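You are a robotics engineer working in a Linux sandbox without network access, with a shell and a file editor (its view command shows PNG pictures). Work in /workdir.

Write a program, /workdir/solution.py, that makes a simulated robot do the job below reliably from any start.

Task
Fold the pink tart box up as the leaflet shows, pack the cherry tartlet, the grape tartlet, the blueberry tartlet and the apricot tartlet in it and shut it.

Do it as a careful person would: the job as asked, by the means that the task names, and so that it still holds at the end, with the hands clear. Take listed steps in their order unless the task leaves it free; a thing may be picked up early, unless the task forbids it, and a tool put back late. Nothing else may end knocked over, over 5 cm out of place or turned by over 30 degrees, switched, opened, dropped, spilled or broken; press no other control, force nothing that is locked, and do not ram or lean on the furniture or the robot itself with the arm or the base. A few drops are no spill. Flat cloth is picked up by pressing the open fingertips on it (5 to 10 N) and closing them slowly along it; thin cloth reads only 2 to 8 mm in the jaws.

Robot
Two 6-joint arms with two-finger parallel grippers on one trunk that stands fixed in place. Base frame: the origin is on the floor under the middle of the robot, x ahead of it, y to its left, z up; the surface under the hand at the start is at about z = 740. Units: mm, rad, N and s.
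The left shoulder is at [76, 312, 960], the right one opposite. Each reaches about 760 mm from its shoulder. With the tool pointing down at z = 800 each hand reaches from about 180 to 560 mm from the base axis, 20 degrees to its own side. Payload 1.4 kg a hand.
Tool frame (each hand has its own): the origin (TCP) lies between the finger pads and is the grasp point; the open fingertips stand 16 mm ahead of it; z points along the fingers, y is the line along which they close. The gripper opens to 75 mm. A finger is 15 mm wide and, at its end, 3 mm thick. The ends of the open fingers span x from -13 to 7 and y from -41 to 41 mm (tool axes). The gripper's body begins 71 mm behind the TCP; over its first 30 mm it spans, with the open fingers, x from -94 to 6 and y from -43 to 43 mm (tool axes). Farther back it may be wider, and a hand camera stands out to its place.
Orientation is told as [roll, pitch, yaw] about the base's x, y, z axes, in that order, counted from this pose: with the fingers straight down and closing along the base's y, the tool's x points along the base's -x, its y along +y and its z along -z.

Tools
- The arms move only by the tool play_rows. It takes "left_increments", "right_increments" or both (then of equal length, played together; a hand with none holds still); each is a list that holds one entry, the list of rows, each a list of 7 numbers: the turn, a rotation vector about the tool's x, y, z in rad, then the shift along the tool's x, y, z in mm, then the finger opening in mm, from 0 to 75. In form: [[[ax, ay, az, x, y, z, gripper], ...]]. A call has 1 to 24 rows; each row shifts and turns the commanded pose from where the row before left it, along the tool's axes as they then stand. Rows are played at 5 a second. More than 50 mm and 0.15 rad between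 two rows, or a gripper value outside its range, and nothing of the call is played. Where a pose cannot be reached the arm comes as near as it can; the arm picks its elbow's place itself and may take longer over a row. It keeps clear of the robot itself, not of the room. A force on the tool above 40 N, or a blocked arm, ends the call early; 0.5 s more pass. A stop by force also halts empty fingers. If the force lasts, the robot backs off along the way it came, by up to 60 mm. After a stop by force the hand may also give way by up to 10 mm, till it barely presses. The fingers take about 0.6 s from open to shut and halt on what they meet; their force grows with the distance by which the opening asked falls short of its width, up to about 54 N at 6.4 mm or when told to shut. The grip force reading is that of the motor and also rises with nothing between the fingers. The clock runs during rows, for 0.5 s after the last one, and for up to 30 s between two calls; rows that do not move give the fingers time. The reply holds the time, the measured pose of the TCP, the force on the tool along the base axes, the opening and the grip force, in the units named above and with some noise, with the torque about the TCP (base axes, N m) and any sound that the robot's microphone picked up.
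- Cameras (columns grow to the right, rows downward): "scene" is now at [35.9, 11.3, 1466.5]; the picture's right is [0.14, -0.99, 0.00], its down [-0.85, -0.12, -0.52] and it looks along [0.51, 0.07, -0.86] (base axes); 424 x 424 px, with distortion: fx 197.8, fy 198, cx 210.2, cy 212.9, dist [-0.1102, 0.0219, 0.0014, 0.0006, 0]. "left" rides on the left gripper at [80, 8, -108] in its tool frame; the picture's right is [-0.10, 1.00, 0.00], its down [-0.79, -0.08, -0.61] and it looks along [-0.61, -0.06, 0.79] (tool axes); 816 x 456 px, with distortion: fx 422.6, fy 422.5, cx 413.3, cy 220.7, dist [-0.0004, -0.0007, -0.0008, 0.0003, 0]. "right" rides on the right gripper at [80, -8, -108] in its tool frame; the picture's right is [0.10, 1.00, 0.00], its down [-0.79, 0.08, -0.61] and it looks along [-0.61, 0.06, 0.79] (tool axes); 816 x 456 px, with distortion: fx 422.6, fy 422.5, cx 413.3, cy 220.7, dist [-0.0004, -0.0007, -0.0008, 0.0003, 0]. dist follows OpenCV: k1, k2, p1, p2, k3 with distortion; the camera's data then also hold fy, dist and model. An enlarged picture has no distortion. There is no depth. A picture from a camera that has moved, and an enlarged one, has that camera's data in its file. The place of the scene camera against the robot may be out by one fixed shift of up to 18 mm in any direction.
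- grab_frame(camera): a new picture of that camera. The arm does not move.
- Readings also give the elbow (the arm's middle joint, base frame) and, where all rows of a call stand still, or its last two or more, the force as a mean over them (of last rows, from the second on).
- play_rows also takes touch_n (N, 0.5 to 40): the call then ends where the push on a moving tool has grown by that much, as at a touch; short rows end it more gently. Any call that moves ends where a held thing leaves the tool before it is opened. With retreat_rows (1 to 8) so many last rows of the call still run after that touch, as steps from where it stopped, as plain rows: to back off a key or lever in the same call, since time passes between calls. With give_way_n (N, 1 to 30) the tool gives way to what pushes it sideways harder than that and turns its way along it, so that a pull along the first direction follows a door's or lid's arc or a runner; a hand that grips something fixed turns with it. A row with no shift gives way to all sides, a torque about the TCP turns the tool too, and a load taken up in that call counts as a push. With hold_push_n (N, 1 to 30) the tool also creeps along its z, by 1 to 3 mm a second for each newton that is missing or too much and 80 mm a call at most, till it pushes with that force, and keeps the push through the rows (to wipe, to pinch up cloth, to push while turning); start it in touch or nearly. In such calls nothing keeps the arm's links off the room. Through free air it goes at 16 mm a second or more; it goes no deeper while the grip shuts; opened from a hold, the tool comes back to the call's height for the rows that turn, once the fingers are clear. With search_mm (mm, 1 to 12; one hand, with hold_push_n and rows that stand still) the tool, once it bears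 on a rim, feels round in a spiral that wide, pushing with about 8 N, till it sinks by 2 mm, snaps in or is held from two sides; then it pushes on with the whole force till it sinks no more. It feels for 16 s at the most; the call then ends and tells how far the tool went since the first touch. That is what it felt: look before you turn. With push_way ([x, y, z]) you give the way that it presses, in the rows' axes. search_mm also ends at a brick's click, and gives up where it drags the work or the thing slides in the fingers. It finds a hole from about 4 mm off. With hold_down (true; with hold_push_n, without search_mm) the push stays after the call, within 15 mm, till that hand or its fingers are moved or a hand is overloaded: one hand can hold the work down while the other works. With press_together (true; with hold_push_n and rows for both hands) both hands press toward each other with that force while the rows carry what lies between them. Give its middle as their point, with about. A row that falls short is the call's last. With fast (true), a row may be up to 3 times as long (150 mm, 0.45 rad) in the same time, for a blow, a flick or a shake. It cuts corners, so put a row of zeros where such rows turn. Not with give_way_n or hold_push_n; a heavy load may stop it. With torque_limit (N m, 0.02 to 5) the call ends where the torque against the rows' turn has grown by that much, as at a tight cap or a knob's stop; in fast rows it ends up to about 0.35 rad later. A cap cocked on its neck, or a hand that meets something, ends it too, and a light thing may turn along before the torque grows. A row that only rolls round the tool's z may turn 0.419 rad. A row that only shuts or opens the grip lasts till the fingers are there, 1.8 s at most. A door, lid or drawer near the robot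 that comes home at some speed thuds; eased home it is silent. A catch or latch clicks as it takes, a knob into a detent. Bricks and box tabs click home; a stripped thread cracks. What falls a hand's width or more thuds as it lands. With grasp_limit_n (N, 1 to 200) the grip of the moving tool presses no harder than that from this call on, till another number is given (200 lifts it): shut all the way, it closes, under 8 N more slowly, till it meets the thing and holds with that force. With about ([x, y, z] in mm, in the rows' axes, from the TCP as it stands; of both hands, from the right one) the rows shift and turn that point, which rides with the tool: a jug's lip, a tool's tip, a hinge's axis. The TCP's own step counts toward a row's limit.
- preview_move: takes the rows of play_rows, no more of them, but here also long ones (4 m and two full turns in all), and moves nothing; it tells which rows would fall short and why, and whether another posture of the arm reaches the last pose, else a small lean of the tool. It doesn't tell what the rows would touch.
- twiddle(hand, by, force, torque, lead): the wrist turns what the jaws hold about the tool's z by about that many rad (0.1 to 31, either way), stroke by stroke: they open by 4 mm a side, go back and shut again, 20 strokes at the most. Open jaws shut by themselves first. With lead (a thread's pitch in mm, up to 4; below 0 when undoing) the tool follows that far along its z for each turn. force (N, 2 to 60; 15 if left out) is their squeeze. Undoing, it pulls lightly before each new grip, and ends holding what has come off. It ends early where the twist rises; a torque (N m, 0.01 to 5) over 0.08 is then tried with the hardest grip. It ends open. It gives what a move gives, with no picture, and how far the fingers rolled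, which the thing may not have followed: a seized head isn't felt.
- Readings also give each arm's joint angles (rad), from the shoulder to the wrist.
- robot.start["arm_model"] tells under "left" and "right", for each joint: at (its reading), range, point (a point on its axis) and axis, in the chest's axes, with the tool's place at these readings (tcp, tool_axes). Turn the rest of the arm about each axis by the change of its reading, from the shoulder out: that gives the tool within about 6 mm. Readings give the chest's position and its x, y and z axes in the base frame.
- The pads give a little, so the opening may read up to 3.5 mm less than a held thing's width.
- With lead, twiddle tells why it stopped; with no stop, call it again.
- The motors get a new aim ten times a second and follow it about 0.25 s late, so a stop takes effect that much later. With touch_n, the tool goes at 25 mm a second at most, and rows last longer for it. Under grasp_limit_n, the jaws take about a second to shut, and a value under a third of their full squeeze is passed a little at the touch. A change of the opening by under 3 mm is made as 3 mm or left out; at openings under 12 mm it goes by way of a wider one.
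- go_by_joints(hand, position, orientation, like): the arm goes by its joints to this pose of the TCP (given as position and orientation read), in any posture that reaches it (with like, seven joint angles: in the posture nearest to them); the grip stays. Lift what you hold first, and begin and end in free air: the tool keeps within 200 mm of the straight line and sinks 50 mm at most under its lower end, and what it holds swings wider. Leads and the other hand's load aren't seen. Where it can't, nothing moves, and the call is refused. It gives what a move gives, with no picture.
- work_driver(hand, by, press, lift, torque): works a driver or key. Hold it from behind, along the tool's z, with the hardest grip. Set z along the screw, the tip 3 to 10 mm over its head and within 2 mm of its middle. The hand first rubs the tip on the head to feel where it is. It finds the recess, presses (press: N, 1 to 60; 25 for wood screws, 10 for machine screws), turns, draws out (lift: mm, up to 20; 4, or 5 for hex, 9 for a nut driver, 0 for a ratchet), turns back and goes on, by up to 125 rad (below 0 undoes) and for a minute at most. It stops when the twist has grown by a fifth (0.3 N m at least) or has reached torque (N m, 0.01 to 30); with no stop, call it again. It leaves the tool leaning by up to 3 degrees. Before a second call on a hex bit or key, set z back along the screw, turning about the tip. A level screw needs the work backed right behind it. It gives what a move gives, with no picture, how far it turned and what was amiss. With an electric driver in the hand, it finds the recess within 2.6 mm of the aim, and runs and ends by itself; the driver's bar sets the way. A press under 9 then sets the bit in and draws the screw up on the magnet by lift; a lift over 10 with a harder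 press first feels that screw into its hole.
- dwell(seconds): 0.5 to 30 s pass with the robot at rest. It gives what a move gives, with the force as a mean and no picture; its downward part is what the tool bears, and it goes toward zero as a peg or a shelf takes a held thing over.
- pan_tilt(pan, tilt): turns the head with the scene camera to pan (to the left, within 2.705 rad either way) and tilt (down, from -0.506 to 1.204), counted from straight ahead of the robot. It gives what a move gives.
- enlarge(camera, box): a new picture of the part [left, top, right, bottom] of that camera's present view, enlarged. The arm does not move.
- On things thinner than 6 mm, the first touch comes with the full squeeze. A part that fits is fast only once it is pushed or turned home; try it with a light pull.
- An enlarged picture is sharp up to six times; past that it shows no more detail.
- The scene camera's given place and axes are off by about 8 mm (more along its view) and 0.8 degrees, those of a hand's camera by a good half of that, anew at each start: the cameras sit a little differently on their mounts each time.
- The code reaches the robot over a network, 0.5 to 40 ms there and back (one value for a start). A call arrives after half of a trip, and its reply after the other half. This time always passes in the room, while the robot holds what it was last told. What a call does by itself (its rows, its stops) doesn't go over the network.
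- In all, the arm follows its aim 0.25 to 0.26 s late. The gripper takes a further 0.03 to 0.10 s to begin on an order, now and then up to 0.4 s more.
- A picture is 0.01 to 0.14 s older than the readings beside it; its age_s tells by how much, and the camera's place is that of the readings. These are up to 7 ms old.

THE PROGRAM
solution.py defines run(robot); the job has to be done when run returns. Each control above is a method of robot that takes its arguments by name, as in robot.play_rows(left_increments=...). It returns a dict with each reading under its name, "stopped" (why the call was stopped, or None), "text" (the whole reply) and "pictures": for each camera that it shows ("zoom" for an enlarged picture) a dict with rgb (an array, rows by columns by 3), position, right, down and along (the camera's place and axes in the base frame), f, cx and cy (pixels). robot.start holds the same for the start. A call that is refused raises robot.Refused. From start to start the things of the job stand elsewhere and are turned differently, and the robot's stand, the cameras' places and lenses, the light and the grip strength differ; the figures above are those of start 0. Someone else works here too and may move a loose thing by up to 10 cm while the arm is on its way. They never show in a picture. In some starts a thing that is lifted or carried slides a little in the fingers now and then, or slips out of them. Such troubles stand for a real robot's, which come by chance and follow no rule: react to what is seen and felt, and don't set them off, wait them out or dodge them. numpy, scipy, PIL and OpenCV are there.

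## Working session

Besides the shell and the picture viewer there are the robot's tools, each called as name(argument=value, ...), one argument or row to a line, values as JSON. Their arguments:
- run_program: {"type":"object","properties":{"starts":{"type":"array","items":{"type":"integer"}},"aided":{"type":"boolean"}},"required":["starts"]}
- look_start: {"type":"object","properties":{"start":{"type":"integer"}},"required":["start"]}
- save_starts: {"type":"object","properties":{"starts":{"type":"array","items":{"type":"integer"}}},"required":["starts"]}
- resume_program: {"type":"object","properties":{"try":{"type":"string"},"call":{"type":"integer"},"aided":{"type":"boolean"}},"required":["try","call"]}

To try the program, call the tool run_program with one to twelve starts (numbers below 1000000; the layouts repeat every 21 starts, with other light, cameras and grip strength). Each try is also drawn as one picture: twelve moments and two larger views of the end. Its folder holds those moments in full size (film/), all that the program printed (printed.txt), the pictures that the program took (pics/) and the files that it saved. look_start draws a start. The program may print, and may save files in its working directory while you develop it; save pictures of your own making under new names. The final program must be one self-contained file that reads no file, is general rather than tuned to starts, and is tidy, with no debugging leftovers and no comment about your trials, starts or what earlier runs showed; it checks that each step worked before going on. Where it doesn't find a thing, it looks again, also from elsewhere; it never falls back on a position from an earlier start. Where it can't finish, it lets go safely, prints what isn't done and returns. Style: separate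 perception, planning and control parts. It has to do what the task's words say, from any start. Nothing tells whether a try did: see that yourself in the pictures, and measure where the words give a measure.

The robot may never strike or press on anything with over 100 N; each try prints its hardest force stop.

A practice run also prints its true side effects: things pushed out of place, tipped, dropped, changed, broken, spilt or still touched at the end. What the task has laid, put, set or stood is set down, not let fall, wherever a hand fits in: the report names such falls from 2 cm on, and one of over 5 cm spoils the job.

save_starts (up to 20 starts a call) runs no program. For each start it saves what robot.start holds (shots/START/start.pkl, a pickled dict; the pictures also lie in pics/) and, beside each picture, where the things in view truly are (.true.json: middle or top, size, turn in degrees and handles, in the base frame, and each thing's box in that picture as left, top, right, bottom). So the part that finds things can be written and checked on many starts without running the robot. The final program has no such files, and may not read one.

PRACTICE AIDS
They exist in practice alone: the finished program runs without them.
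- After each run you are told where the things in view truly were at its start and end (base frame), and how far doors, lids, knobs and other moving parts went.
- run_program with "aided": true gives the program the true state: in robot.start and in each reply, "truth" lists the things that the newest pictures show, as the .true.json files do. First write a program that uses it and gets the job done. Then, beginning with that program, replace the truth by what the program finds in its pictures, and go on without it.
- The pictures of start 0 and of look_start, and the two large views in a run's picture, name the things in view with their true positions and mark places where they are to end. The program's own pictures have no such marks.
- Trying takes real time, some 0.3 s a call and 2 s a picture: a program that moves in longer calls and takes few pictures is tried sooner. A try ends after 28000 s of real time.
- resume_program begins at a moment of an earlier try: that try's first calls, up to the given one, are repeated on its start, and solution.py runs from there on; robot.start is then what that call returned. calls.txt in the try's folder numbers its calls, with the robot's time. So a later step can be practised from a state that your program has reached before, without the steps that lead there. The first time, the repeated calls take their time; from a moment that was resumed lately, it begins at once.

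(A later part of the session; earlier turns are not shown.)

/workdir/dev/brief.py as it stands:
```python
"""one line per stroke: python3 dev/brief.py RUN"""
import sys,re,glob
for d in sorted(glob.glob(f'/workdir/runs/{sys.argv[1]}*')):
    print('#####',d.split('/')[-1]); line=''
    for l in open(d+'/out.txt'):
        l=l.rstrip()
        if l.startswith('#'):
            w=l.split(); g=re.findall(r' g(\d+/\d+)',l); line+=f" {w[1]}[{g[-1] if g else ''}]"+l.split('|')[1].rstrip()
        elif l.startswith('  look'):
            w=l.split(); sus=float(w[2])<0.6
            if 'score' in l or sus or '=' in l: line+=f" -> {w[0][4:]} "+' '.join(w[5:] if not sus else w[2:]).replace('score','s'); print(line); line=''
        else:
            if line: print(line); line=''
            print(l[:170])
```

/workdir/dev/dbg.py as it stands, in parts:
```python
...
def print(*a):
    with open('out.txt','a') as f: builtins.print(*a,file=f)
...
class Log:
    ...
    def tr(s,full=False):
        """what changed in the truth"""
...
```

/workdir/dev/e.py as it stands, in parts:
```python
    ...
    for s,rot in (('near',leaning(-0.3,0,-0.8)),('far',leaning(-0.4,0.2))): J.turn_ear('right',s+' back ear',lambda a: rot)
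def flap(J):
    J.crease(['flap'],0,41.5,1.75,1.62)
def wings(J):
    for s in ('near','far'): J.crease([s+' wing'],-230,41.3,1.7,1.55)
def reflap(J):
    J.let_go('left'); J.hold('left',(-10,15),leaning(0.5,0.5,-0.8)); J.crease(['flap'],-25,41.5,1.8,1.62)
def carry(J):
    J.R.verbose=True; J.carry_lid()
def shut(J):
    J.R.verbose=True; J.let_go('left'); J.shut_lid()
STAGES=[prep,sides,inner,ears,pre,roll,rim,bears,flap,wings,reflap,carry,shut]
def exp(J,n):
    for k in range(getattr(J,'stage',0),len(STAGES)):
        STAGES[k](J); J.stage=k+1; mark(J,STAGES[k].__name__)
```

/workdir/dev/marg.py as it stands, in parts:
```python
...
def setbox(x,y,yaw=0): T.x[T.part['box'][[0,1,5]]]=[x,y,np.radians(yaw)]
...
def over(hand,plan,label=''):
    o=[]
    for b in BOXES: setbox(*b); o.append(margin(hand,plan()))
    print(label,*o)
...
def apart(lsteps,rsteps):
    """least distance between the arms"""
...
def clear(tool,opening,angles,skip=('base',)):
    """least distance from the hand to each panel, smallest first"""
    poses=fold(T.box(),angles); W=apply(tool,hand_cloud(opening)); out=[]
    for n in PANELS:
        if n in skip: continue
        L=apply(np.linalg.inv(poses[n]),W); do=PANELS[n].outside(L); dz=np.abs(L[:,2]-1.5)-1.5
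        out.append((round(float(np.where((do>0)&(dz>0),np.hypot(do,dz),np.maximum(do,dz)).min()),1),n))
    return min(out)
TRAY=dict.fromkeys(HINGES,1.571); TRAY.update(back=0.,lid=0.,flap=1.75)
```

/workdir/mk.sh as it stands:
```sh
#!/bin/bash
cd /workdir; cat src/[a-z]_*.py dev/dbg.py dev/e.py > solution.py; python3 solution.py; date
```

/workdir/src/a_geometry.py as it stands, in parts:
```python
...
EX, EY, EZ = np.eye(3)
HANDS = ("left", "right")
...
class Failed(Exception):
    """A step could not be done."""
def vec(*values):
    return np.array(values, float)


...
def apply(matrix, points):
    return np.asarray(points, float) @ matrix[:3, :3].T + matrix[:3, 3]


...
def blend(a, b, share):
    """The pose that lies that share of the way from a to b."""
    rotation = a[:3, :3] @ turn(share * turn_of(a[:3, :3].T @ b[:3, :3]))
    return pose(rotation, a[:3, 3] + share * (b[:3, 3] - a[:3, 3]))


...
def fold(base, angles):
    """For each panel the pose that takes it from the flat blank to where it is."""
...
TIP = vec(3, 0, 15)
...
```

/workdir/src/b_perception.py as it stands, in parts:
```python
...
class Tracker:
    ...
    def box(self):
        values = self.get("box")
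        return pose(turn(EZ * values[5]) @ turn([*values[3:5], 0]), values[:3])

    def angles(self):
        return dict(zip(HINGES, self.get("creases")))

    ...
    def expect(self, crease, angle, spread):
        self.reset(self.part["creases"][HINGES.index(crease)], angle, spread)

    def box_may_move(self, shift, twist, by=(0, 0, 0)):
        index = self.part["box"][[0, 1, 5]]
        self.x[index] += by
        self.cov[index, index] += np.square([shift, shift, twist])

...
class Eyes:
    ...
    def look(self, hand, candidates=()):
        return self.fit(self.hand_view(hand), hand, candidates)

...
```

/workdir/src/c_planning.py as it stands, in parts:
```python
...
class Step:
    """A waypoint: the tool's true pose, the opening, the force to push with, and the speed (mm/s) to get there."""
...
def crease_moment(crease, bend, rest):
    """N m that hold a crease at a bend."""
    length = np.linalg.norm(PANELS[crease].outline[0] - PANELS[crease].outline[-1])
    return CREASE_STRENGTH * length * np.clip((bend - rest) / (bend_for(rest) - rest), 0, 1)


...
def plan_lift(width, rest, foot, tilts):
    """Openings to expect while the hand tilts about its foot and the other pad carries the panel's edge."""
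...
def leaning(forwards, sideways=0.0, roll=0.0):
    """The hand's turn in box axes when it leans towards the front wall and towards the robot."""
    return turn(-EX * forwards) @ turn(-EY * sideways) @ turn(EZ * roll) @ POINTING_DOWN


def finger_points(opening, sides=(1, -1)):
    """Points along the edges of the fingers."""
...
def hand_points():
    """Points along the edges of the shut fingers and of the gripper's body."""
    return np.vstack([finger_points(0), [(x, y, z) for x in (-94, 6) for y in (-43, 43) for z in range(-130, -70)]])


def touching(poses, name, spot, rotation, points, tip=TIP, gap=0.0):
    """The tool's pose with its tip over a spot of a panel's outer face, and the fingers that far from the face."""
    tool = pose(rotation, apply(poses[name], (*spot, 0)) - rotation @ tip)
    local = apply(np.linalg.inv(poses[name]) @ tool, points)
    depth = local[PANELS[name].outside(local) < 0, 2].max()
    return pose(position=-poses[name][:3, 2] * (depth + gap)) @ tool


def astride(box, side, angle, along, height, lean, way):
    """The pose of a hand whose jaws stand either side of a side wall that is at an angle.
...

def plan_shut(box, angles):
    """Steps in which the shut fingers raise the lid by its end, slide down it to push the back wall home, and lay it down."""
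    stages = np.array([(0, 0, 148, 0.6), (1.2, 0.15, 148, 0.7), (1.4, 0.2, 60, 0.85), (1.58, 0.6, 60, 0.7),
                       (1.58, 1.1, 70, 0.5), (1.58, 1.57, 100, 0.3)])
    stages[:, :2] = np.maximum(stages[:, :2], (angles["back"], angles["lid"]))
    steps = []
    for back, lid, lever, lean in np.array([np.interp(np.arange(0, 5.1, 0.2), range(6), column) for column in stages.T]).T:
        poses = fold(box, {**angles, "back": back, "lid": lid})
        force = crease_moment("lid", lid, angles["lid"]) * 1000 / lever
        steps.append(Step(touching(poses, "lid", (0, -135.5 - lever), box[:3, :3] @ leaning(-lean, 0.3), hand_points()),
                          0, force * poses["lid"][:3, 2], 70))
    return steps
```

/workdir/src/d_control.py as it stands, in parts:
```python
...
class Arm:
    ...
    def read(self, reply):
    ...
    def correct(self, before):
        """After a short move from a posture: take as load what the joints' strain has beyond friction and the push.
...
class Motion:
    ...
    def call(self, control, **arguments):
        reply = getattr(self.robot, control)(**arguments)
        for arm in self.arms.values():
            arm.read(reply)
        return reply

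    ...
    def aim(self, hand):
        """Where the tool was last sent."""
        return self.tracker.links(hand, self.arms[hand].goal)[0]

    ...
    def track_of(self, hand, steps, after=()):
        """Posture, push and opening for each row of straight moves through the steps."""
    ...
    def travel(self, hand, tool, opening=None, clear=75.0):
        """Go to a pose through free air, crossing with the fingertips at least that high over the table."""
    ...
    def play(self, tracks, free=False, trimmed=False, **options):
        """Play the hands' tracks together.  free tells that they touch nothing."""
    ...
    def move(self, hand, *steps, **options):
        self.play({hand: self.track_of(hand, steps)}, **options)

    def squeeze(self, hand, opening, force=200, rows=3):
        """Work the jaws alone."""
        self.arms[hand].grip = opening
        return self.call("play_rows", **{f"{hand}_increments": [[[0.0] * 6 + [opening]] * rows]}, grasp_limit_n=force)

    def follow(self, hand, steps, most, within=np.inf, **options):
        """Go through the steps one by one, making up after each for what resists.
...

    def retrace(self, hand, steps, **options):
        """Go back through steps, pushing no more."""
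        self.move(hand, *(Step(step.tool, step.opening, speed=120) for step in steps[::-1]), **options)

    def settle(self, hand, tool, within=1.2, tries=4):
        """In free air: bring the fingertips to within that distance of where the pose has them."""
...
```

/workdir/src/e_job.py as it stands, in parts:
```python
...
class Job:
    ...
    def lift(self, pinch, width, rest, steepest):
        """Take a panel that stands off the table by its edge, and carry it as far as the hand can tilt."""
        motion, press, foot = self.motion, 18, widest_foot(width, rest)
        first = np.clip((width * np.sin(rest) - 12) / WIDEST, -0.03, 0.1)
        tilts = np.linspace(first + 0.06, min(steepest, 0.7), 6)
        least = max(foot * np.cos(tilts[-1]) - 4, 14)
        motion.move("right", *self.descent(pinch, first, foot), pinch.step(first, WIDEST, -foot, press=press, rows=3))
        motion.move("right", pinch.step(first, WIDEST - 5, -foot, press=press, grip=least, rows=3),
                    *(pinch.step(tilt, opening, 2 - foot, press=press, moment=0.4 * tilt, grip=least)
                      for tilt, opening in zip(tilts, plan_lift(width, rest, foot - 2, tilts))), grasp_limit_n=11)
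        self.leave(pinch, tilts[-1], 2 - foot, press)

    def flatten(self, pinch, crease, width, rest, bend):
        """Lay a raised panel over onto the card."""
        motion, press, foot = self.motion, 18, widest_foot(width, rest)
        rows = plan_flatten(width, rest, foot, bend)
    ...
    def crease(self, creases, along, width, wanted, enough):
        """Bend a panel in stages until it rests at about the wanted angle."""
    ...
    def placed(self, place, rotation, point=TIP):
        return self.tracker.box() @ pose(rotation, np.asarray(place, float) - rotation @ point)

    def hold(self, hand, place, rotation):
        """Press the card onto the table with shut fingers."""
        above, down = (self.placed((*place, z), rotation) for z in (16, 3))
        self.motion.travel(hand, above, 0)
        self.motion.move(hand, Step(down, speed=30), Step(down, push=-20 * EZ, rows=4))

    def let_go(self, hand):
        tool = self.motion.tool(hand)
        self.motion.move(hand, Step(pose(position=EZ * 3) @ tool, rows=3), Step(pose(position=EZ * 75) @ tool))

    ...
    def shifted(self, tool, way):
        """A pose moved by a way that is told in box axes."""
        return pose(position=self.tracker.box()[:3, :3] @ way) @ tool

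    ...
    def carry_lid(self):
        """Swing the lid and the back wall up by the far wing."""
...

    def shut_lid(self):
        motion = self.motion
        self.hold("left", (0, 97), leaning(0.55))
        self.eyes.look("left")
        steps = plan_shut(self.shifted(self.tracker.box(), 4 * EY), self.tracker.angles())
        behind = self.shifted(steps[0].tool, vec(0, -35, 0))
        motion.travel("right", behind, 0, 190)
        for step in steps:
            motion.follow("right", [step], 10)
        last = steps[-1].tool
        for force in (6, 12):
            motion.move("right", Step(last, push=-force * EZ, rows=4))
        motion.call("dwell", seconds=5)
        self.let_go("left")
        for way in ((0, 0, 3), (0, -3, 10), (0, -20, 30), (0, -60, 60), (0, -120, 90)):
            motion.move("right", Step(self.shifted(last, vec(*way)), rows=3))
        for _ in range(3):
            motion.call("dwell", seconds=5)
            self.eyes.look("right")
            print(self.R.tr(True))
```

```bash
cd /workdir && cut -c1-150 runs/054_start12/out.txt | head -50
```

```text
resumed /workdir/runs/053_start12/cp483.pkl
#484 let_go l[-5 13 79] e[2 -2 -1] F[1 -0 -2] g0/42 | (387,-195,1)y-9 NS=90 FS=90 FFE=90 NBE=86 FBE=90 front=89 rim=92 inner=88 back=35 flap=103 FW=91
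#485 travel l[3 99 16] e[3 2 0] F[1 2 2] g0/43 | NW=95 
#486 hold l[2 101 -1] e[2 4 -4] F[-1 2 18] g0/42 | 
  look#487 l 0.43 27 err(1,-2,-0) 
#489 shut_lid r[0 -250 105] e[0 1 -1] F[2 -3 -1] g0/42 | (388,-192,1)y-9 
#490 shut_lid r[-1 -231 131] e[-1 1 1] F[2 -4 -0] g0/42 | (387,-191,1)y-9 back=44 
#491 shut_lid r[0 -209 152] e[0 1 1] F[2 -3 -1] g0/42 | (388,-190,1)y-9 back=51 
#492 shut_lid r[0 -187 168] e[0 0 -0] F[2 -5 0] g0/42 | (388,-186,3)y-9t1 back=56 lid=2 
#493 shut_lid r[1 -162 182] e[1 1 0] F[3 -4 -0] g0/43 | (389,-186,3)y-9t1 back=63 lid=3 
#494 shut_lid r[1 -137 192] e[1 -0 1] F[4 -4 1] g0/42 | back=70 lid=4 
#495 shut_lid r[-3 -123 172] e[-3 1 -4] F[-2 -1 2] g0/42 | (388,-186,2)y-9 back=73 lid=5 
#496 shut_lid r[-3 -113 158] e[-3 1 -2] F[1 -1 2] g0/42 | (389,-186,1)y-9 back=75 
#497 shut_lid r[1 -105 144] e[1 -0 0] F[-1 -1 2] g0/42 | (391,-186,1)y-8 back=77 
#498 shut_lid r[0 -97 126] e[0 1 -1] F[-1 -2 2] g0/42 | (390,-186,2)y-8 NBE=89 back=79 
#499 shut_lid r[-3 -92 109] e[-3 1 -1] F[1 -1 2] g0/42 | (390,-186,2)y-9 back=82 
#500 shut_lid r[2 -79 117] e[2 5 7] F[3 -3 -0] g0/42 | (388,-184,18)y-10t11 back=78 lid=4 
#501 shut_lid r[1 -76 109] e[1 -1 0] F[2 -4 -1] g0/42 | (387,-183,25)y-10t16 back=73 lid=2 
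#502 shut_lid r[1 -69 106] e[1 -2 -2] F[3 -3 -2] g0/42 | (388,-183,25)y-10t16 back=80 
#503 shut_lid r[0 -60 104] e[0 -1 -1] F[3 -3 -1] g0/42 | back=90 
#504 shut_lid r[7 -59 100] e[7 -9 -1] F[2 -6 0] g0/42 | (390,-183,26)y-9t17 NBE=90 
#505 shut_lid r[8 -59 98] e[8 -15 -1] F[0 -11 3] g0/42 | (391,-183,25)y-8t16 FBE=90 
#506 shut_lid r[9 -61 89] e[9 -24 -8] F[-5 -18 10] g0/42 | (391,-184,20)y-8t12 NBE=112 FBE=112 back=91 
#507 shut_lid r[14 -56 95] e[14 -24 2] F[-4 -26 13] g0/42 | (394,-183,23)y-6t14 NBE=115 FBE=115 
#508 shut_lid r[23 -51 88] e[23 -25 -1] F[-5 -29 15] g0/42 | (401,-179,19)y-3t12 NBE=122 FBE=123 front=90 
#509 shut_lid r[21 -53 80] e[21 -33 -4] F[-2 -30 14] g0/42 | (400,-179,15)y-4t9 NBE=126 FBE=126 front=89 lid=3 
#510 shut_lid r[-15 -56 61] e[-15 -44 -20] F[-4 -27 10] g0/42 | (381,-172,5)y-16t2 NBE=128 FBE=129 lid=5 
#511 shut_lid r[-114 -1 60] e[-114 2 -16] F[-16 -12 6] g0/42 | (342,-125,4)y-56t1 NBE=122 FBE=123 lid=41 
#512 shut_lid r[67 -34 86] e[67 -38 16] F[-6 -16 5] g0/42 | (434,-165,17)y7t11 FFE=91 NBE=117 FBE=118 front=91 lid=23 
#513 shut_lid r[56 -30 70] e[56 -41 8] F[1 -30 11] g0/42 | (428,-159,9)y4t5 FFE=90 lid=33 
#515 press_again l[13 127 1] e[13 32 -4] F[-2 11 20] g0/42 | (418,-158,2)y-3 NBE=97 FBE=98 front=89 lid=31 
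#515 shut_lid r[37 -46 54] e[-0 -0 -0] F[0 -2 2] g0/42 | 
FAILED a move was cut short (stopped in row 7 (right hand): the force on the tool passed its limit at 40 N (the readings are from after the stop); the
END 515 861.7 (418,-158,2)y-3 NS=90 FS=90 FFE=90 NBE=97 FBE=98 front=89 rim=91 inner=88 back=91 lid=31 NW=95 FW=91 
```

View /workdir/runs/054_start12/film.png

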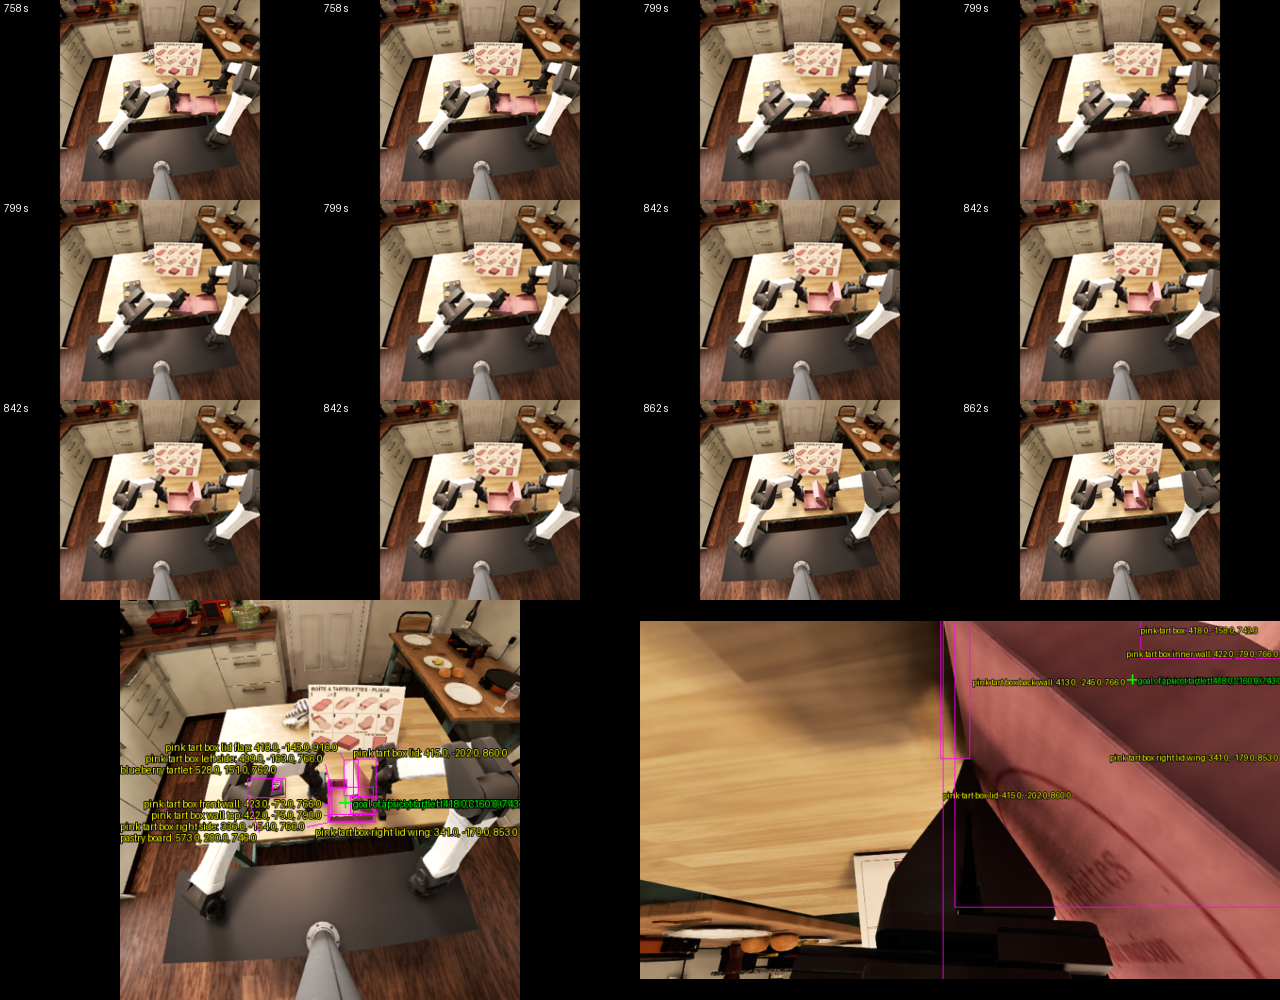

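```bash
cd /workdir && python3 - <<'EOF'
p='src/c_planning.py'; s=open(p).read()
i=s.index('def plan_shut')
s=s[:i]+'''def plan_shut(box, angles):
    """Steps in which the shut fingers push the lid near its end: first the back wall goes home, then the lid goes down."""
    stages = np.array([(0, 0, 146, 0.6), (1.25, 0.1, 146, 0.7), (1.58, 0.3, 135, 0.7), (1.58, 0.7, 130, 0.6),
                       (1.58, 1.15, 130, 0.45), (1.58, 1.57, 135, 0.3)])
    stages[:, :2] = np.maximum(stages[:, :2], (angles["back"], angles["lid"]))
    steps = []
    for back, lid, lever, lean in np.array([np.interp(np.arange(0, 5.1, 0.2), range(6), column) for column in stages.T]).T:
        poses = fold(box, {**angles, "back": back, "lid": lid})
        force = crease_moment("lid", lid, angles["lid"]) * 1000 / lever
        steps.append(Step(touching(poses, "lid", (0, -135.5 - lever), box[:3, :3] @ leaning(-lean, 0.3), hand_points()),
                          0, force * poses["lid"][:3, 2], 70))
    return steps
'''
open(p,'w').write(s)
p='src/e_job.py'; s=open(p).read()
i=s.index('    def shut_lid')
s=s[:i]+'''    def clamp_box(self):
        """Take the near side wall between the left hand's jaws and press the box onto the table by it."""
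        motion, tool = self.motion, astride(self.tracker.box(), "near side", np.pi / 2, 35, 32, 0.9, 1)
        motion.travel("left", self.shifted(tool, vec(0, 20, 45)), 30)
        motion.move("left", Step(tool, speed=60))
        motion.settle("left", tool, 2)
        motion.squeeze("left", 0, 25, 6)
        motion.move("left", Step(tool, push=-7 * EZ, rows=3))

    def unclamp_box(self):
        motion, tool = self.motion, self.motion.tool("left")
        motion.move("left", Step(tool, rows=3))
        motion.squeeze("left", 24)
        motion.move("left", Step(self.shifted(tool, vec(0, 25, 30))), Step(self.shifted(tool, vec(0, 130, 80))))

    def shut_lid(self):
        motion = self.motion
        self.clamp_box()
        steps = plan_shut(self.tracker.box(), self.tracker.angles())
        behind = self.shifted(steps[0].tool, vec(0, -35, 0))
        motion.travel("right", behind, 0, 190)
        for k, step in enumerate(steps):
            if not motion.follow("right", [step], 10):
                break
            if k == 15:
                self.unclamp_box()
        last = step.tool
        for force in (6, 12):
            motion.move("right", Step(last, push=-force * EZ, rows=4))
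        motion.call("dwell", seconds=5)
        for way in ((0, 0, 3), (0, -3, 10), (0, -20, 30), (0, -60, 60), (0, -120, 90)):
            motion.move("right", Step(self.shifted(last, vec(*way)), rows=3))
        for _ in range(3):
            motion.call("dwell", seconds=5)
            self.eyes.look("right")
            print(self.R.tr(True))
'''
open(p,'w').write(s)
EOF
./mk.sh; cat > tmp/t.py <<'EOF'
exec(open('/workdir/dev/marg.py').read())
A=dict(TRAY); A['far wing']=A['near wing']=1.66
A['back']=0.6; A['lid']=0.0
over('right',lambda: plan_shut(T.box(),A),'shut')
cl=lambda: astride(T.box(), "near side", np.pi / 2, 35, 32, 0.9, 1)
over('left',lambda:[Step(J.shifted(cl(),vec(0,20,45))),Step(cl(),push=-7*EZ),Step(J.shifted(cl(),vec(0,130,80)))],'clamp')
setbox(387,-195,-9); steps=plan_shut(T.box(),A)
for lid in (0.5,0.7,0.8,0.9): print(lid,clear(cl(),3,{**A,'back':1.58,'lid':lid},('near side',)))
print(clear(cl(),30,A,('near side',)), apply(np.linalg.inv(T.box())@cl(),vec(80,8,-108)))
print(apart([Step(cl(),3)],steps[13:17]),apart([Step(J.shifted(cl(),vec(0,130,80)),24)],steps[-3:]))
print([apply(np.linalg.inv(T.box())@s.tool,TIP)[1:].round().tolist() for s in steps[::2]])
EOF
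python3 tmp/t.py
```

```text
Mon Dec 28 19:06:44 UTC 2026
shut 0.40j3x261 0.28j3x247 0.47j3x249 0.32j3x272 0.52j3x224
clamp 0.84j2x249 0.75j2x227 0.80j4x270 0.78j2x251 0.80j4x246
0.5 (9.7, 'rim')
0.7 (8.3, 'flap')
0.8 (0.3, 'flap')
0.9 (-1.4, 'flap')
(9.7, 'rim') [-73.5  179.21  49.64]
(36, 0, 8) (90, 8, 0)
[[-255.0, 100.0], [-215.0, 148.0], [-164.0, 180.0], [-119.0, 191.0], [-83.0, 189.0], [-48.0, 180.0], [-29.0, 171.0], [-12.0, 158.0], [5.0, 143.0], [20.0, 125.0], [32.0, 105.0], [41.0, 85.0], [47.0, 64.0]]
```

```bash
cd /workdir && sed -i 's/if k == 15:/if k == 13:/' src/e_job.py && ./mk.sh
```

```text
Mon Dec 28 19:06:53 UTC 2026
```

resume_program(
  try="053_start12",
  call=483,
  aided=true,
)

```text
start 12: the program ran to its end; ended at 893 s after 49 calls; force stops 0; side effects: none; picture: runs/055_start12/film.png
truly, at the start (base frame, mm): pink tart box middle [510.0, -142.0, 742.0], turned 180.0 degrees; cherry tartlet middle [628.0, 162.0, 762.0], turned 96.0 degrees; pink tart box inside top [510.0, -143.0, 743.0], turned 180.0 degrees; grape tartlet middle [619.0, 248.0, 762.0], turned 119.0 degrees; blueberry tartlet middle [528.0, 151.0, 762.0], turned 142.0 degrees; apricot tartlet middle [519.0, 237.0, 762.0], turned 165.0 degrees; pink tart box right side middle [404.0, -141.0, 742.0], turned to -0.0 degrees (shut 90.0, open 0.0); pink tart box right front ear middle [404.0, -29.0, 741.0], turned to 0.0 degrees (shut 90.0, open 0.0); pink tart box right back ear middle [404.0, -252.0, 742.0], turned to -0.0 degrees (shut 90.0, open 0.0); pink tart box front wall middle [510.0, -30.0, 741.0], turned to 0.0 degrees (shut 90.0, open 0.0); pink tart box wall top middle [510.0, -2.0, 741.0], turned to -0.0 degrees (shut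 90.0, open 0.0); pink tart box inner wall middle [510.0, 25.0, 741.0], turned to -0.0 degrees (shut 90.0, open 0.0); pink tart box back wall middle [510.0, -253.0, 742.0], turned to -0.0 degrees (shut 90.0, open 0.0); pink tart box right lid wing middle [414.0, -362.0, 741.0], turned to 0.0 degrees (shut 90.0, open 0.0); pink tart box left side middle [616.0, -142.0, 742.0], turned to -0.0 degrees (shut 90.0, open 0.0); pink tart box left front ear middle [616.0, -29.0, 741.0], turned to 0.0 degrees (shut 90.0, open 0.0)
truly, at the end (base frame, mm): pink tart box middle [395.0, -158.0, 741.0], turned 170.0 degrees; cherry tartlet middle [628.0, 162.0, 762.0], turned 96.0 degrees; pink tart box inside top [394.0, -160.0, 743.0], turned 170.0 degrees; grape tartlet middle [619.0, 248.0, 762.0], turned 119.0 degrees; blueberry tartlet middle [528.0, 151.0, 762.0], turned 142.0 degrees; pink tart box lid middle [379.0, -245.0, 857.0], turned to 57.2 degrees (shut 90.0, open 0.0); pink tart box lid flap middle [387.0, -201.0, 923.0], turned to 103.0 degrees (shut 90.0, open 0.0); pink tart box right lid wing middle [308.0, -213.0, 854.0], turned to 94.7 degrees (shut 90.0, open 0.0); pink tart box left lid wing middle [458.0, -240.0, 854.0], turned to 91.1 degrees (shut 90.0, open 0.0); pink tart box right front ear middle [358.0, -67.0, 766.0], turned to 89.6 degrees (shut 90.0, open 0.0); pink tart box wall top middle [409.0, -76.0, 790.0], turned to 91.5 degrees (shut 90.0, open 0.0); pink tart box back wall middle [377.0, -258.0, 761.0], turned to 52.9 degrees (shut 90.0, open 0.0); pink tart box front wall middle [410.0, -73.0, 766.0], turned to 89.4 degrees (shut 90.0, open 0.0); pink tart box right side middle [314.0, -144.0, 766.0], turned to 90.0 degrees (shut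 90.0, open 0.0); pink tart box left side middle [475.0, -173.0, 766.0], turned to 90.3 degrees (shut 90.0, open 0.0); pastry board middle [573.0, 200.0, 746.0], turned 96.0 degrees
truly, parts that move: pink tart box right side turns from 90 (shut) to 0 (open) degrees: -0 at the start, -0 to 90 on the way, 90 at the end; pink tart box right front ear turns from 90 (shut) to 0 (open) degrees: 0 at the start, 0 to 89.6 on the way, 89.6 at the end; pink tart box right back ear turns from 90 (shut) to 0 (open) degrees: -0 at the start, -0 to 90 on the way, 87.3 at the end; pink tart box front wall turns from 90 (shut) to 0 (open) degrees: 0 at the start, 0 to 89.4 on the way, 89.4 at the end; pink tart box wall top turns from 90 (shut) to 0 (open) degrees: -0 at the start, -0 to 91.5 on the way, 91.5 at the end; pink tart box inner wall turns from 90 (shut) to 0 (open) degrees: -0 at the start, -0 to 87.7 on the way, 87.7 at the end; pink tart box back wall turns from 90 (shut) to 0 (open) degrees: -0 at the start, -0 to 90.5 on the way, 52.9 at the end; pink tart box right lid wing turns from 90 (shut) to 0 (open) degrees: 0 at the start, 0 to 94.7 on the way, 94.7 at the end
```

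```bash
cd /workdir && cut -c1-150 runs/055_start12/out.txt | head -60
```

```text
resumed /workdir/runs/053_start12/cp483.pkl
#484 let_go l[-5 13 79] e[3 -3 -1] F[1 -0 -2] g0/42 | (387,-195,1)y-9 NS=90 FS=90 NFE=90 FFE=90 NBE=86 FBE=90 front=89 rim=92 inner=88 back=35 flap=10
#485 travel l[-65 56 75][-95 55 75] e[1 0 -3] F[4 -3 -2] g30/0 | NW=95 
#486 clamp_box l[-65 35 33][-95 35 33] e[1 -0 -0] F[-2 4 2] g30/0 | 
#488 clamp_box l[-77 33 34] e[4 -2 1] F[-1 2 10] g2/29 | (388,-194,2)y-8 
#490 shut_lid r[-1 -253 102] e[-1 1 -1] F[2 -4 -1] g0/42 | (388,-194,2)y-8 
#491 shut_lid r[2 -236 130] e[2 -1 1] F[-0 -2 -2] g0/42 | 
#492 shut_lid r[-1 -211 150] e[-1 2 -0] F[4 -4 0] g0/43 | (388,-194,1)y-8 NBE=87 back=51 lid=1 
#493 shut_lid r[-1 -187 168] e[-1 1 1] F[3 -4 -0] g0/42 | (388,-194,2)y-8 back=58 lid=2 
#494 shut_lid r[1 -165 180] e[1 -1 -0] F[3 -5 1] g0/42 | (388,-194,1)y-8 NBE=88 back=65 
#495 shut_lid r[1 -137 189] e[1 1 -0] F[3 -3 -1] g0/42 | (388,-194,2)y-8 back=73 lid=4 
#496 shut_lid r[0 -119 192] e[0 -0 1] F[3 -4 0] g0/42 | back=78 
#497 shut_lid r[-1 -101 190] e[-1 -1 -1] F[3 -4 2] g0/43 | (388,-194,1)y-8 NBE=89 back=82 lid=6 
#498 shut_lid r[-0 -83 189] e[-0 0 -0] F[3 -3 0] g0/42 | back=88 
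#499 shut_lid r[-0 -64 187] e[-0 1 1] F[3 -4 1] g0/42 | (388,-194,2)y-8 NBE=90 back=90 lid=10 
#500 shut_lid r[0 -49 180] e[0 -1 -0] F[4 -4 0] g0/42 | (388,-194,1)y-8 lid=17 
#501 shut_lid r[-0 -37 176] e[-0 1 -0] F[4 -2 1] g0/43 | lid=22 
#502 shut_lid r[1 -29 172] e[1 -0 1] F[3 -3 0] g0/41 | lid=26 
#503 shut_lid r[0 -19 162] e[0 1 -3] F[1 -0 3] g0/42 | lid=33 
#504 unclamp_box l[-77 32 35] e[-0 -1 1] F[-3 5 2] g2/29 | (389,-194,1)y-8 
#506 unclamp_box l[-61 162 117][-86 161 117] e[4 -1 3] F[4 -2 -1] g24/0 | 
#507 shut_lid r[-1 -12 160] e[-1 -1 2] F[4 -2 0] g0/42 | (390,-181,1)y-9 lid=30 
#508 shut_lid r[-1 -3 148] e[-1 0 -3] F[0 -1 3] g0/42 | (391,-179,1)y-9 lid=36 
#509 shut_lid r[1 5 144] e[1 0 1] F[2 -0 2] g0/42 | (393,-168,1)y-10 
#510 shut_lid r[2 13 139] e[2 -0 5] F[-1 -2 4] g0/43 | (395,-161,1)y-10 lid=38 
#511 shut_lid r[2 20 125] e[2 -0 -0] F[0 -1 3] g0/43 | (395,-160,1)y-10 lid=45 
#512 shut_lid r[2 27 116] e[2 0 1] F[0 -1 4] g0/42 | lid=52 
#513 shut_lid r[1 31 104] e[1 -1 -1] F[-1 -1 2] g0/42 | lid=59 
#514 shut_lid r[0 37 95] e[0 -0 -1] F[-4 -2 1] g0/43 | (395,-160,2)y-10 lid=65 
#515 shut_lid r[0 40 86] e[0 -1 0] F[-4 -2 1] g0/42 | (395,-160,1)y-10 lid=71 
#516 shut_lid r[0 45 74] e[0 -0 -0] F[-3 -2 2] g0/42 | (395,-159,1)y-10 lid=78 
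#517 shut_lid r[-0 47 64] e[-0 -0 0] F[-3 -1 2] g0/42 | (395,-158,1)y-10 lid=84 
#518 shut_lid r[-0 48 52] e[-0 -1 -1] F[-3 -2 3] g0/42 | lid=92 
#519 shut_lid r[0 48 51] e[0 -1 -2] F[-2 -1 5] g0/42 | 
#520 shut_lid r[-0 48 50] e[-0 -1 -3] F[-3 -3 13] g0/42 | 
#522 shut_lid r[-0 49 56] e[-0 0 1] F[-0 0 -1] g0/43 | (395,-157,1)y-10 lid=89 
#523 shut_lid r[1 48 64] e[1 2 2] F[1 0 -2] g0/42 | back=88 lid=87 
#524 shut_lid r[1 32 85] e[1 3 2] F[0 1 -2] g0/42 | (395,-158,1)y-10 back=85 lid=75 
#525 shut_lid r[1 -10 113] e[1 1 1] F[-1 0 -2] g0/43 | (395,-158,2)y-10 NBE=89 back=74 lid=58 
#526 shut_lid r[1 -71 142] e[1 -0 -0] F[-1 1 -3] g0/43 | (395,-158,1)y-10 NBE=87 back=53 
  look#528 r 0.69 22 err(1,-3,-0) 
(395,-158,1)y-10 NS=90 NFE=90 NBE=87 FBE=89 front=89 rim=92 back=53 lid=57 flap=103 NW=95 FW=91 
  look#530 r 0.81 26 err(1,-3,-0) 
(395,-158,1)y-10 NS=90 NFE=90 NBE=87 FBE=89 front=89 rim=92 back=53 lid=57 flap=103 NW=95 FW=91 
  look#532 r 0.72 23 err(1,-3,-0) 
(395,-158,1)y-10 NS=90 NFE=90 NBE=87 FBE=89 front=89 rim=92 back=53 lid=57 flap=103 NW=95 FW=91 
== CP 532 t=893 shut | (395,-158,1)y-10 NS=90 NFE=90 NBE=87 FBE=89 front=89 rim=92 back=53 lid=57 flap=103 NW=95 FW=91 
END 532 892.8 (395,-158,1)y-10 NS=90 NFE=90 NBE=87 FBE=89 front=89 rim=92 back=53 lid=57 flap=103 NW=95 FW=91 
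```

```bash
cd /workdir && python3 dev/brief.py 052 | cut -c1-220 | head -50; ls runs/052_start12/pics | head -80 | tr '\n' ' '
```

```text
##### 052_start12
resumed /workdir/runs/050_start12/cp291.pkl
 travel[75/0] (399,-195,2)y3 NS=90 FS=90 NBE=-17 FBE=-14 front=89 rim=92 inner=88 -> #297 0.51 61 err(5,-2,-1)
 turn_ear[0/42] NBE=-10 turn_ear[0/42] NBE=8 turn_ear[0/42] NBE=18 turn_ear[0/42] NBE=33 turn_ear[0/42] NBE=52 turn_ear[0/42] NBE=72 turn_ear[0/42] NBE=87 turn_ear[0/42] NBE=103 turn_ear[0/42] NBE=119 turn_ear[0/43] NBE=
 turn_ear[0/42] FFE=90 turn_ear[0/42] FBE=9 turn_ear[0/43] FBE=18 turn_ear[0/42] FBE=32 turn_ear[0/42] FBE=49 turn_ear[0/42] FBE=70 turn_ear[0/42] FBE=84 turn_ear[0/42] FBE=101 turn_ear[0/42] FBE=120 turn_ear[0/42] FBE=1
== CP 331 t=527 bears | (399,-195,1)y3 NS=90 FS=90 FFE=90 NBE=86 FBE=90 front=89 rim=92 inner=88
 -> #333 0.42 28 err(4,-3,-1)
 prise[37/21] flap=43 leave[75/0] flap=16 -> #339 flap=16/16 s
 lift[46/5] flap=70 leave[75/0] flap=36 -> #344 flap=36/36 s
 lift[46/0] flap=94 leave[75/0] flap=47 -> #349 flap=47/47 s
 lift[27/0] flap=133 leave[75/0] flap=65 -> #354 flap=65/65 s
 flatten[22/0] flap=171 flatten[75/0] flap=100 -> #360 0.40 36 err(2,-2,-1) flap=100/100 s
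== CP 360 t=585 flap | (399,-196,1)y3 NS=90 FS=90 NBE=86 FBE=90 front=89 rim=92 flap=100
 prise[45/0] (399,-196,1)y2 flap=95 NW=17 leave[75/0] flap=80 -> #368 NW=17/17 s
 lift[54/0] flap=80 NW=68 leave[75/0] flap=80 NW=31 -> #373 NW=31/31 s
 lift[50/2] flap=77 NW=78 leave[75/0] (399,-197,1)y2 flap=80 NW=37 -> #378 NW=37/37 s
 lift[41/5] (399,-197,1)y3 flap=77 NW=79 leave[75/0] flap=80 NW=42 -> #383 NW=41/42 s
 lift[41/0] flap=77 NW=108 leave[75/0] flap=80 NW=54 -> #388 NW=54/54 s
 flatten[20/0] (399,-197,1)y2 NW=163 flatten[75/0] NW=95 -> #394 NW=95/95 s
 press_again[0/42] FW=16
far wing: a move was cut short (stopped in row 4 (left hand): the arm was blocked (hand on something outside); the commanded pose is now the measured one)
 -> #404 FW=16/16 s
 lift[50/0] flap=80 FW=26 leave[75/0] (400,-198,1)y3 flap=80 -> #409 FW=26/26 s
 lift[48/0] (398,-198,2)y1 flap=77 FW=64 leave[75/0] (398,-198,1)y1 flap=80 FW=33 -> #414 FW=32/33 s
 lift[45/0] (397,-198,2)y0 flap=74 FW=75 leave[75/0] (395,-198,1)y-1 flap=80 FW=36 -> #419 FW=36/36 s
 lift[47/0] (394,-198,2)y-2 flap=70 FW=78 leave[75/0] (393,-198,1)y-3 flap=80 FW=38 -> #424 FW=38/38 s
 lift[42/3] flap=72 FW=87 leave[75/0] (392,-197,1)y-4 flap=80 FW=42 -> #429 FW=41/42 s
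 lift[30/1] (389,-196,2)y-8 flap=76 FW=84
far wing: a move was cut short (stopped in row 9 (right hand): the arm was blocked; the commanded pose is now the measured one)
 get_clear[50/0] (388,-196,2)y-8 flap=80 FW=51 -> #435 FW=51/51 s
 lift[35/0] flap=74 FW=121 leave[75/0] (386,-194,2)y-9 flap=80 FW=61 -> #440 FW=61/61 s
 flatten[24/0] FW=162 flatten[75/0] (385,-194,1)y-9 FW=95 -> #446 FW=95/95 s
== CP 446 t=758 wings | (385,-194,1)y-9 NS=90 FS=90 NBE=85 FBE=89 front=89 rim=92 flap=80 FW=95
END 446 758.0 (385,-194,1)y-9 NS=90 FS=90 NBE=85 FBE=89 front=89 rim=92 flap=80 FW=95
346_right.json 346_right.png 363_right.json 363_right.png 365_right.json 365_right.png 382_right.json 382_right.png 384_right.json 384_right.png 390_right.json 390_right.png 396_right.json 396_right.png 401_right.json 401_right.png 406_right.json 406_right.png 413_right.json 413_right.png 415_right.json 415_right.png 421_right.json 421_right.png 426_right.json 426_right.png 432_right.json 432_right.png 437_right.json 437_right.png 442_right.json 442_right.png 449_right.json 449_right.png 451_right.json 451_right.png 459_right.json 459_right.png 464_right.json 464_right.png 470_right.json 470_right.png 475_right.json 475_right.png 480_right.json 480_right.png 485_right.json 485_right.png 492_right.json 492_right.png 497_right.json 497_right.png 503_right.json 503_right.png 
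```

```bash
cd /workdir && python3 - <<'EOF'
p='src/c_planning.py'; s=open(p).read()
i=s.index('def plan_shut')
s=s[:i]+'''def plan_lower(box, angles):
    """Steps in which the shut fingers push the lid near its end: first the back wall goes home, then the lid comes down.

    They slide towards its crease all the while, so that their friction presses the box onto the table.
    """
    stages = np.array([(0, 0, 150, 0.6), (1.25, 0.1, 146, 0.7), (1.58, 0.3, 132, 0.7), (1.58, 0.75, 118, 0.6), (1.56, 1.2, 104, 0.5)])
    stages[:, :2] = np.maximum(stages[:, :2], (angles["back"], angles["lid"]))
    steps = []
    for back, lid, lever, lean in np.array([np.interp(np.arange(0, 4.1, 0.2), range(5), column) for column in stages.T]).T:
        poses = fold(box, {**angles, "back": back, "lid": lid})
        steps.append(Step(touching(poses, "lid", (0, -135.5 - lever), box[:3, :3] @ leaning(-lean, 0.3), hand_points()),
                          0, poses["lid"][:3, 2], 70))
    return steps


def plan_tuck(box, angles, lever=23.0):
    """Steps in which the shut fingers touch the flap, bend it under the lid, and take it down behind the front wall."""
    rest, steps = angles["flap"], []
    for lid, flap in [*np.linspace((angles["lid"], rest), (1.23, 1.92), 7), *np.linspace((1.23, 1.92), (1.4, 1.85), 5)[1:]]:
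        poses = fold(box, {**angles, "back": 1.57, "lid": lid, "flap": flap})
        steps.append(Step(touching(poses, "flap", (0, -298.5 - lever), box[:3, :3] @ leaning(0.95), finger_points(0)),
                          0, min(1 + 6 * (flap - rest), 6) * poses["lid"][:3, 1], 50))
    return steps
'''
open(p,'w').write(s)

p='src/d_control.py'; s=open(p).read()
s=s.replace('''    def retrace(self''','''    def follow_both(self, pairs, most, within):
        """Like follow, through pairs of steps for the left and the right hand.  Returns whether all were reached."""
        for pair in pairs:
            for _ in range(4):
                before = {hand: self.arms[hand].q for hand in HANDS}
                self.play({hand: self.track_of(hand, [step]) for hand, step in zip(HANDS, pair)}, trimmed=True)
                if max(np.linalg.norm(self.arms[hand].correct(before[hand])) for hand in HANDS) > most:
                    return False
                if all(np.linalg.norm(apply(self.tool(hand), TIP) - apply(step.tool, TIP)) < within for hand, step in zip(HANDS, pair)):
                    break
        return True

    def retrace(self''')
open(p,'w').write(s)

p='src/e_job.py'; s=open(p).read()
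s=s.replace('''plan_lift(width, rest, foot - 2, tilts))), grasp_limit_n=11)
''','''plan_lift(width, rest, foot - 2, tilts))), grasp_limit_n=11)
        for less in (3.1, 0):
            if self.arms["right"].opening > least + 6:
                motion.squeeze("right", least - less, 11, 5)
                print('   again', round(self.arms["right"].opening), round(least), self.R.tr())
''')
i=s.index('    def clamp_box')
s=s[:i]+'''    def lower_lid(self):
        motion = self.motion
        self.hold("left", (0, 97), leaning(0.7))
        steps = plan_lower(self.shifted(self.tracker.box(), 3 * EY), self.tracker.angles())
        motion.travel("right", self.shifted(steps[0].tool, vec(0, -35, 0)), 0, 190)
        if len(motion.follow("right", steps, 10)) < len(steps):
            raise Failed("the lid does not come down")
        self.tracker.expect("back", 1.53, 0.04)
        self.tracker.expect("lid", 1.22, 0.04)
        self.tracker.box_may_move(4, 0.04, (0, 3, 0))
        tool = motion.tool("left")
        motion.move("left", Step(self.shifted(tool, 3 * EZ), rows=3), Step(self.shifted(tool, vec(0, 40, 25))),
                    Step(self.placed((0, 150, 130), leaning(0.95))))
        self.eyes.look("left")

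    def tuck_flap(self):
        motion = self.motion
        steps = plan_tuck(self.tracker.box(), self.tracker.angles())
        motion.move("left", Step(self.shifted(steps[0].tool, vec(0, 10, 12))))
        motion.follow("left", [Step(self.shifted(steps[0].tool, vec(0, 2, 2)), speed=40), steps[0]], 10, 2)
        brace = self.placed((0, -89, 36), leaning(-0.9, 0.3))
        tool = motion.aim("right")
        motion.move("right", Step(self.shifted(tool, vec(0, -15, 20))), Step(self.placed((0, -110, 95), leaning(-0.8, 0.3))),
                    Step(self.shifted(brace, -16 * EY)))
        motion.follow("right", [Step(self.shifted(brace, -6 * EY), speed=40), Step(brace, speed=30)], 10, 2)
        done = motion.follow_both([(step, Step(brace, push=-step.push[:3] * (1, 1, 0))) for step in steps[1:]], 10, 2.5)
        away = self.shifted(steps[-1].tool, vec(0, 22, 6))
        motion.play({"left": motion.track_of("left", [Step(away, rows=4)]), "right": motion.track_of("right", [Step(brace, rows=3)])})
        motion.move("left", Step(self.placed((0, 110, 105), leaning(0.7))))
        self.eyes.look("left")

    def press_lid(self):
        motion = self.motion
        above, down = (self.placed((0, 58, z), leaning(0.6)) for z in (100, 53))
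        motion.move("left", Step(above))
        motion.follow("left", [Step(blend(above, down, share), speed=50) for share in np.arange(0.2, 1.1, 0.2)], 10)
        motion.move("left", Step(down, push=-7 * EZ, rows=3))
        motion.call("dwell", seconds=5)
        motion.move("left", Step(self.shifted(down, 3 * EZ), rows=3), Step(self.shifted(down, vec(0, 60, 90))))
        tool = motion.aim("right")
        motion.move("right", Step(self.shifted(tool, -25 * EY)), Step(self.shifted(tool, vec(0, -40, 110))))
        for _ in range(3):
            motion.call("dwell", seconds=10)
            self.eyes.look("right")
            print(self.R.tr(True))
'''
open(p,'w').write(s)
p='dev/e.py'; s=open(p).read()
i=s.index('def flap(J)'); j=s.index('def exp(')
s=s[:i]+'''def wings(J):
    J.let_go('left'); J.hold('left',(-10,15),leaning(0.5,0.5,-0.8))
    for s in ('near','far'): J.crease([s+' wing'],-230,41.3,1.7,1.55)
def flap(J):
    J.crease(['flap'],-25,41.5,1.15,0.95)
def carry(J):
    J.carry_lid()
def lower(J):
    J.R.verbose=True; J.let_go('left'); J.lower_lid()
def tuck(J):
    J.R.verbose=True; J.tuck_flap()
def press(J):
    J.R.verbose=True; J.press_lid()
STAGES=[prep,sides,inner,ears,pre,roll,rim,bears,wings,flap,carry,lower,tuck,press]
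'''+s[j:]
open(p,'w').write(s)
EOF
./mk.sh; cat > tmp/t.py <<'EOF'
exec(open('/workdir/dev/marg.py').read())
A=dict(TRAY); A['far wing']=A['near wing']=1.66; A['flap']=1.08
A['back']=0.6; A['lid']=0.0
over('right',lambda: plan_lower(T.box(),A),'lower')
B={**A,'back':1.53,'lid':1.22}
over('left',lambda: plan_tuck(T.box(),B),'tuck')
over('left',lambda: [Step(J.placed((0, 150, 130), leaning(0.95))),Step(J.placed((0, 110, 105), leaning(0.7))),Step(J.placed((0,58,100), leaning(0.6))),Step(J.placed((0,58,53), leaning(0.6)))],'rest')
over('right',lambda: [Step(J.placed((0,-110,95), leaning(-0.8,0.3))),Step(J.placed((0,-105,36), leaning(-0.9,0.3))),Step(J.placed((0,-89,36), leaning(-0.9,0.3)),push=6*EY),Step(J.placed((0,-129,146), leaning(-0.9,0.3)))],'brace')
setbox(398,-190,0); steps=plan_tuck(T.box(),B)
print([apply(np.linalg.inv(T.box())@s.tool,TIP)[1:].round().tolist() for s in steps],steps[-1].push)
print(clear(steps[-1].tool,0,{**A,'back':1.57,'lid':1.4,'flap':1.85},('flap',)), clear(J.placed((0,97,0),leaning(0.7)),0,B), clear(J.placed((0,137,25),leaning(0.7)),0,B))
print(apart(steps[:1],plan_lower(T.box(),A)[-1:]))
a,b=J.placed((0,137,25),leaning(0.7)),J.placed((0, 150, 130), leaning(0.95))
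print([clear(blend(a,b,k),0,B) for k in (0.3,0.5,0.7)])
EOF
python3 tmp/t.py
```

```text
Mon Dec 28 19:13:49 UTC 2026
lower 0.38j3x262 0.26j3x253 0.45j3x249 0.30j3x278 0.51j3x224
tuck 0.79j4x292 0.89j4x267 0.73j4x317 0.84j4x291 0.73j4x294
rest 0.72j4x297 0.81j4x262 0.65j3x320 0.76j4x287 0.67j4x295
brace 0.54j4x258 0.38j3x260 0.54j4x255 0.45j3x286 0.54j4x229
[[85.0, 93.0], [83.0, 90.0], [80.0, 87.0], [78.0, 86.0], [75.0, 84.0], [73.0, 83.0], [70.0, 82.0], [71.0, 75.0], [73.0, 69.0], [74.0, 62.0], [75.0, 55.0]] [ 0.   -5.54 -0.96  0.    0.    0.  ]
(2.9, 'rim') (7.8, 'front') (47.8, 'front')
(68, 9, 8)
[(52.3, 'front'), (48.0, 'flap'), (51.9, 'flap')]
```

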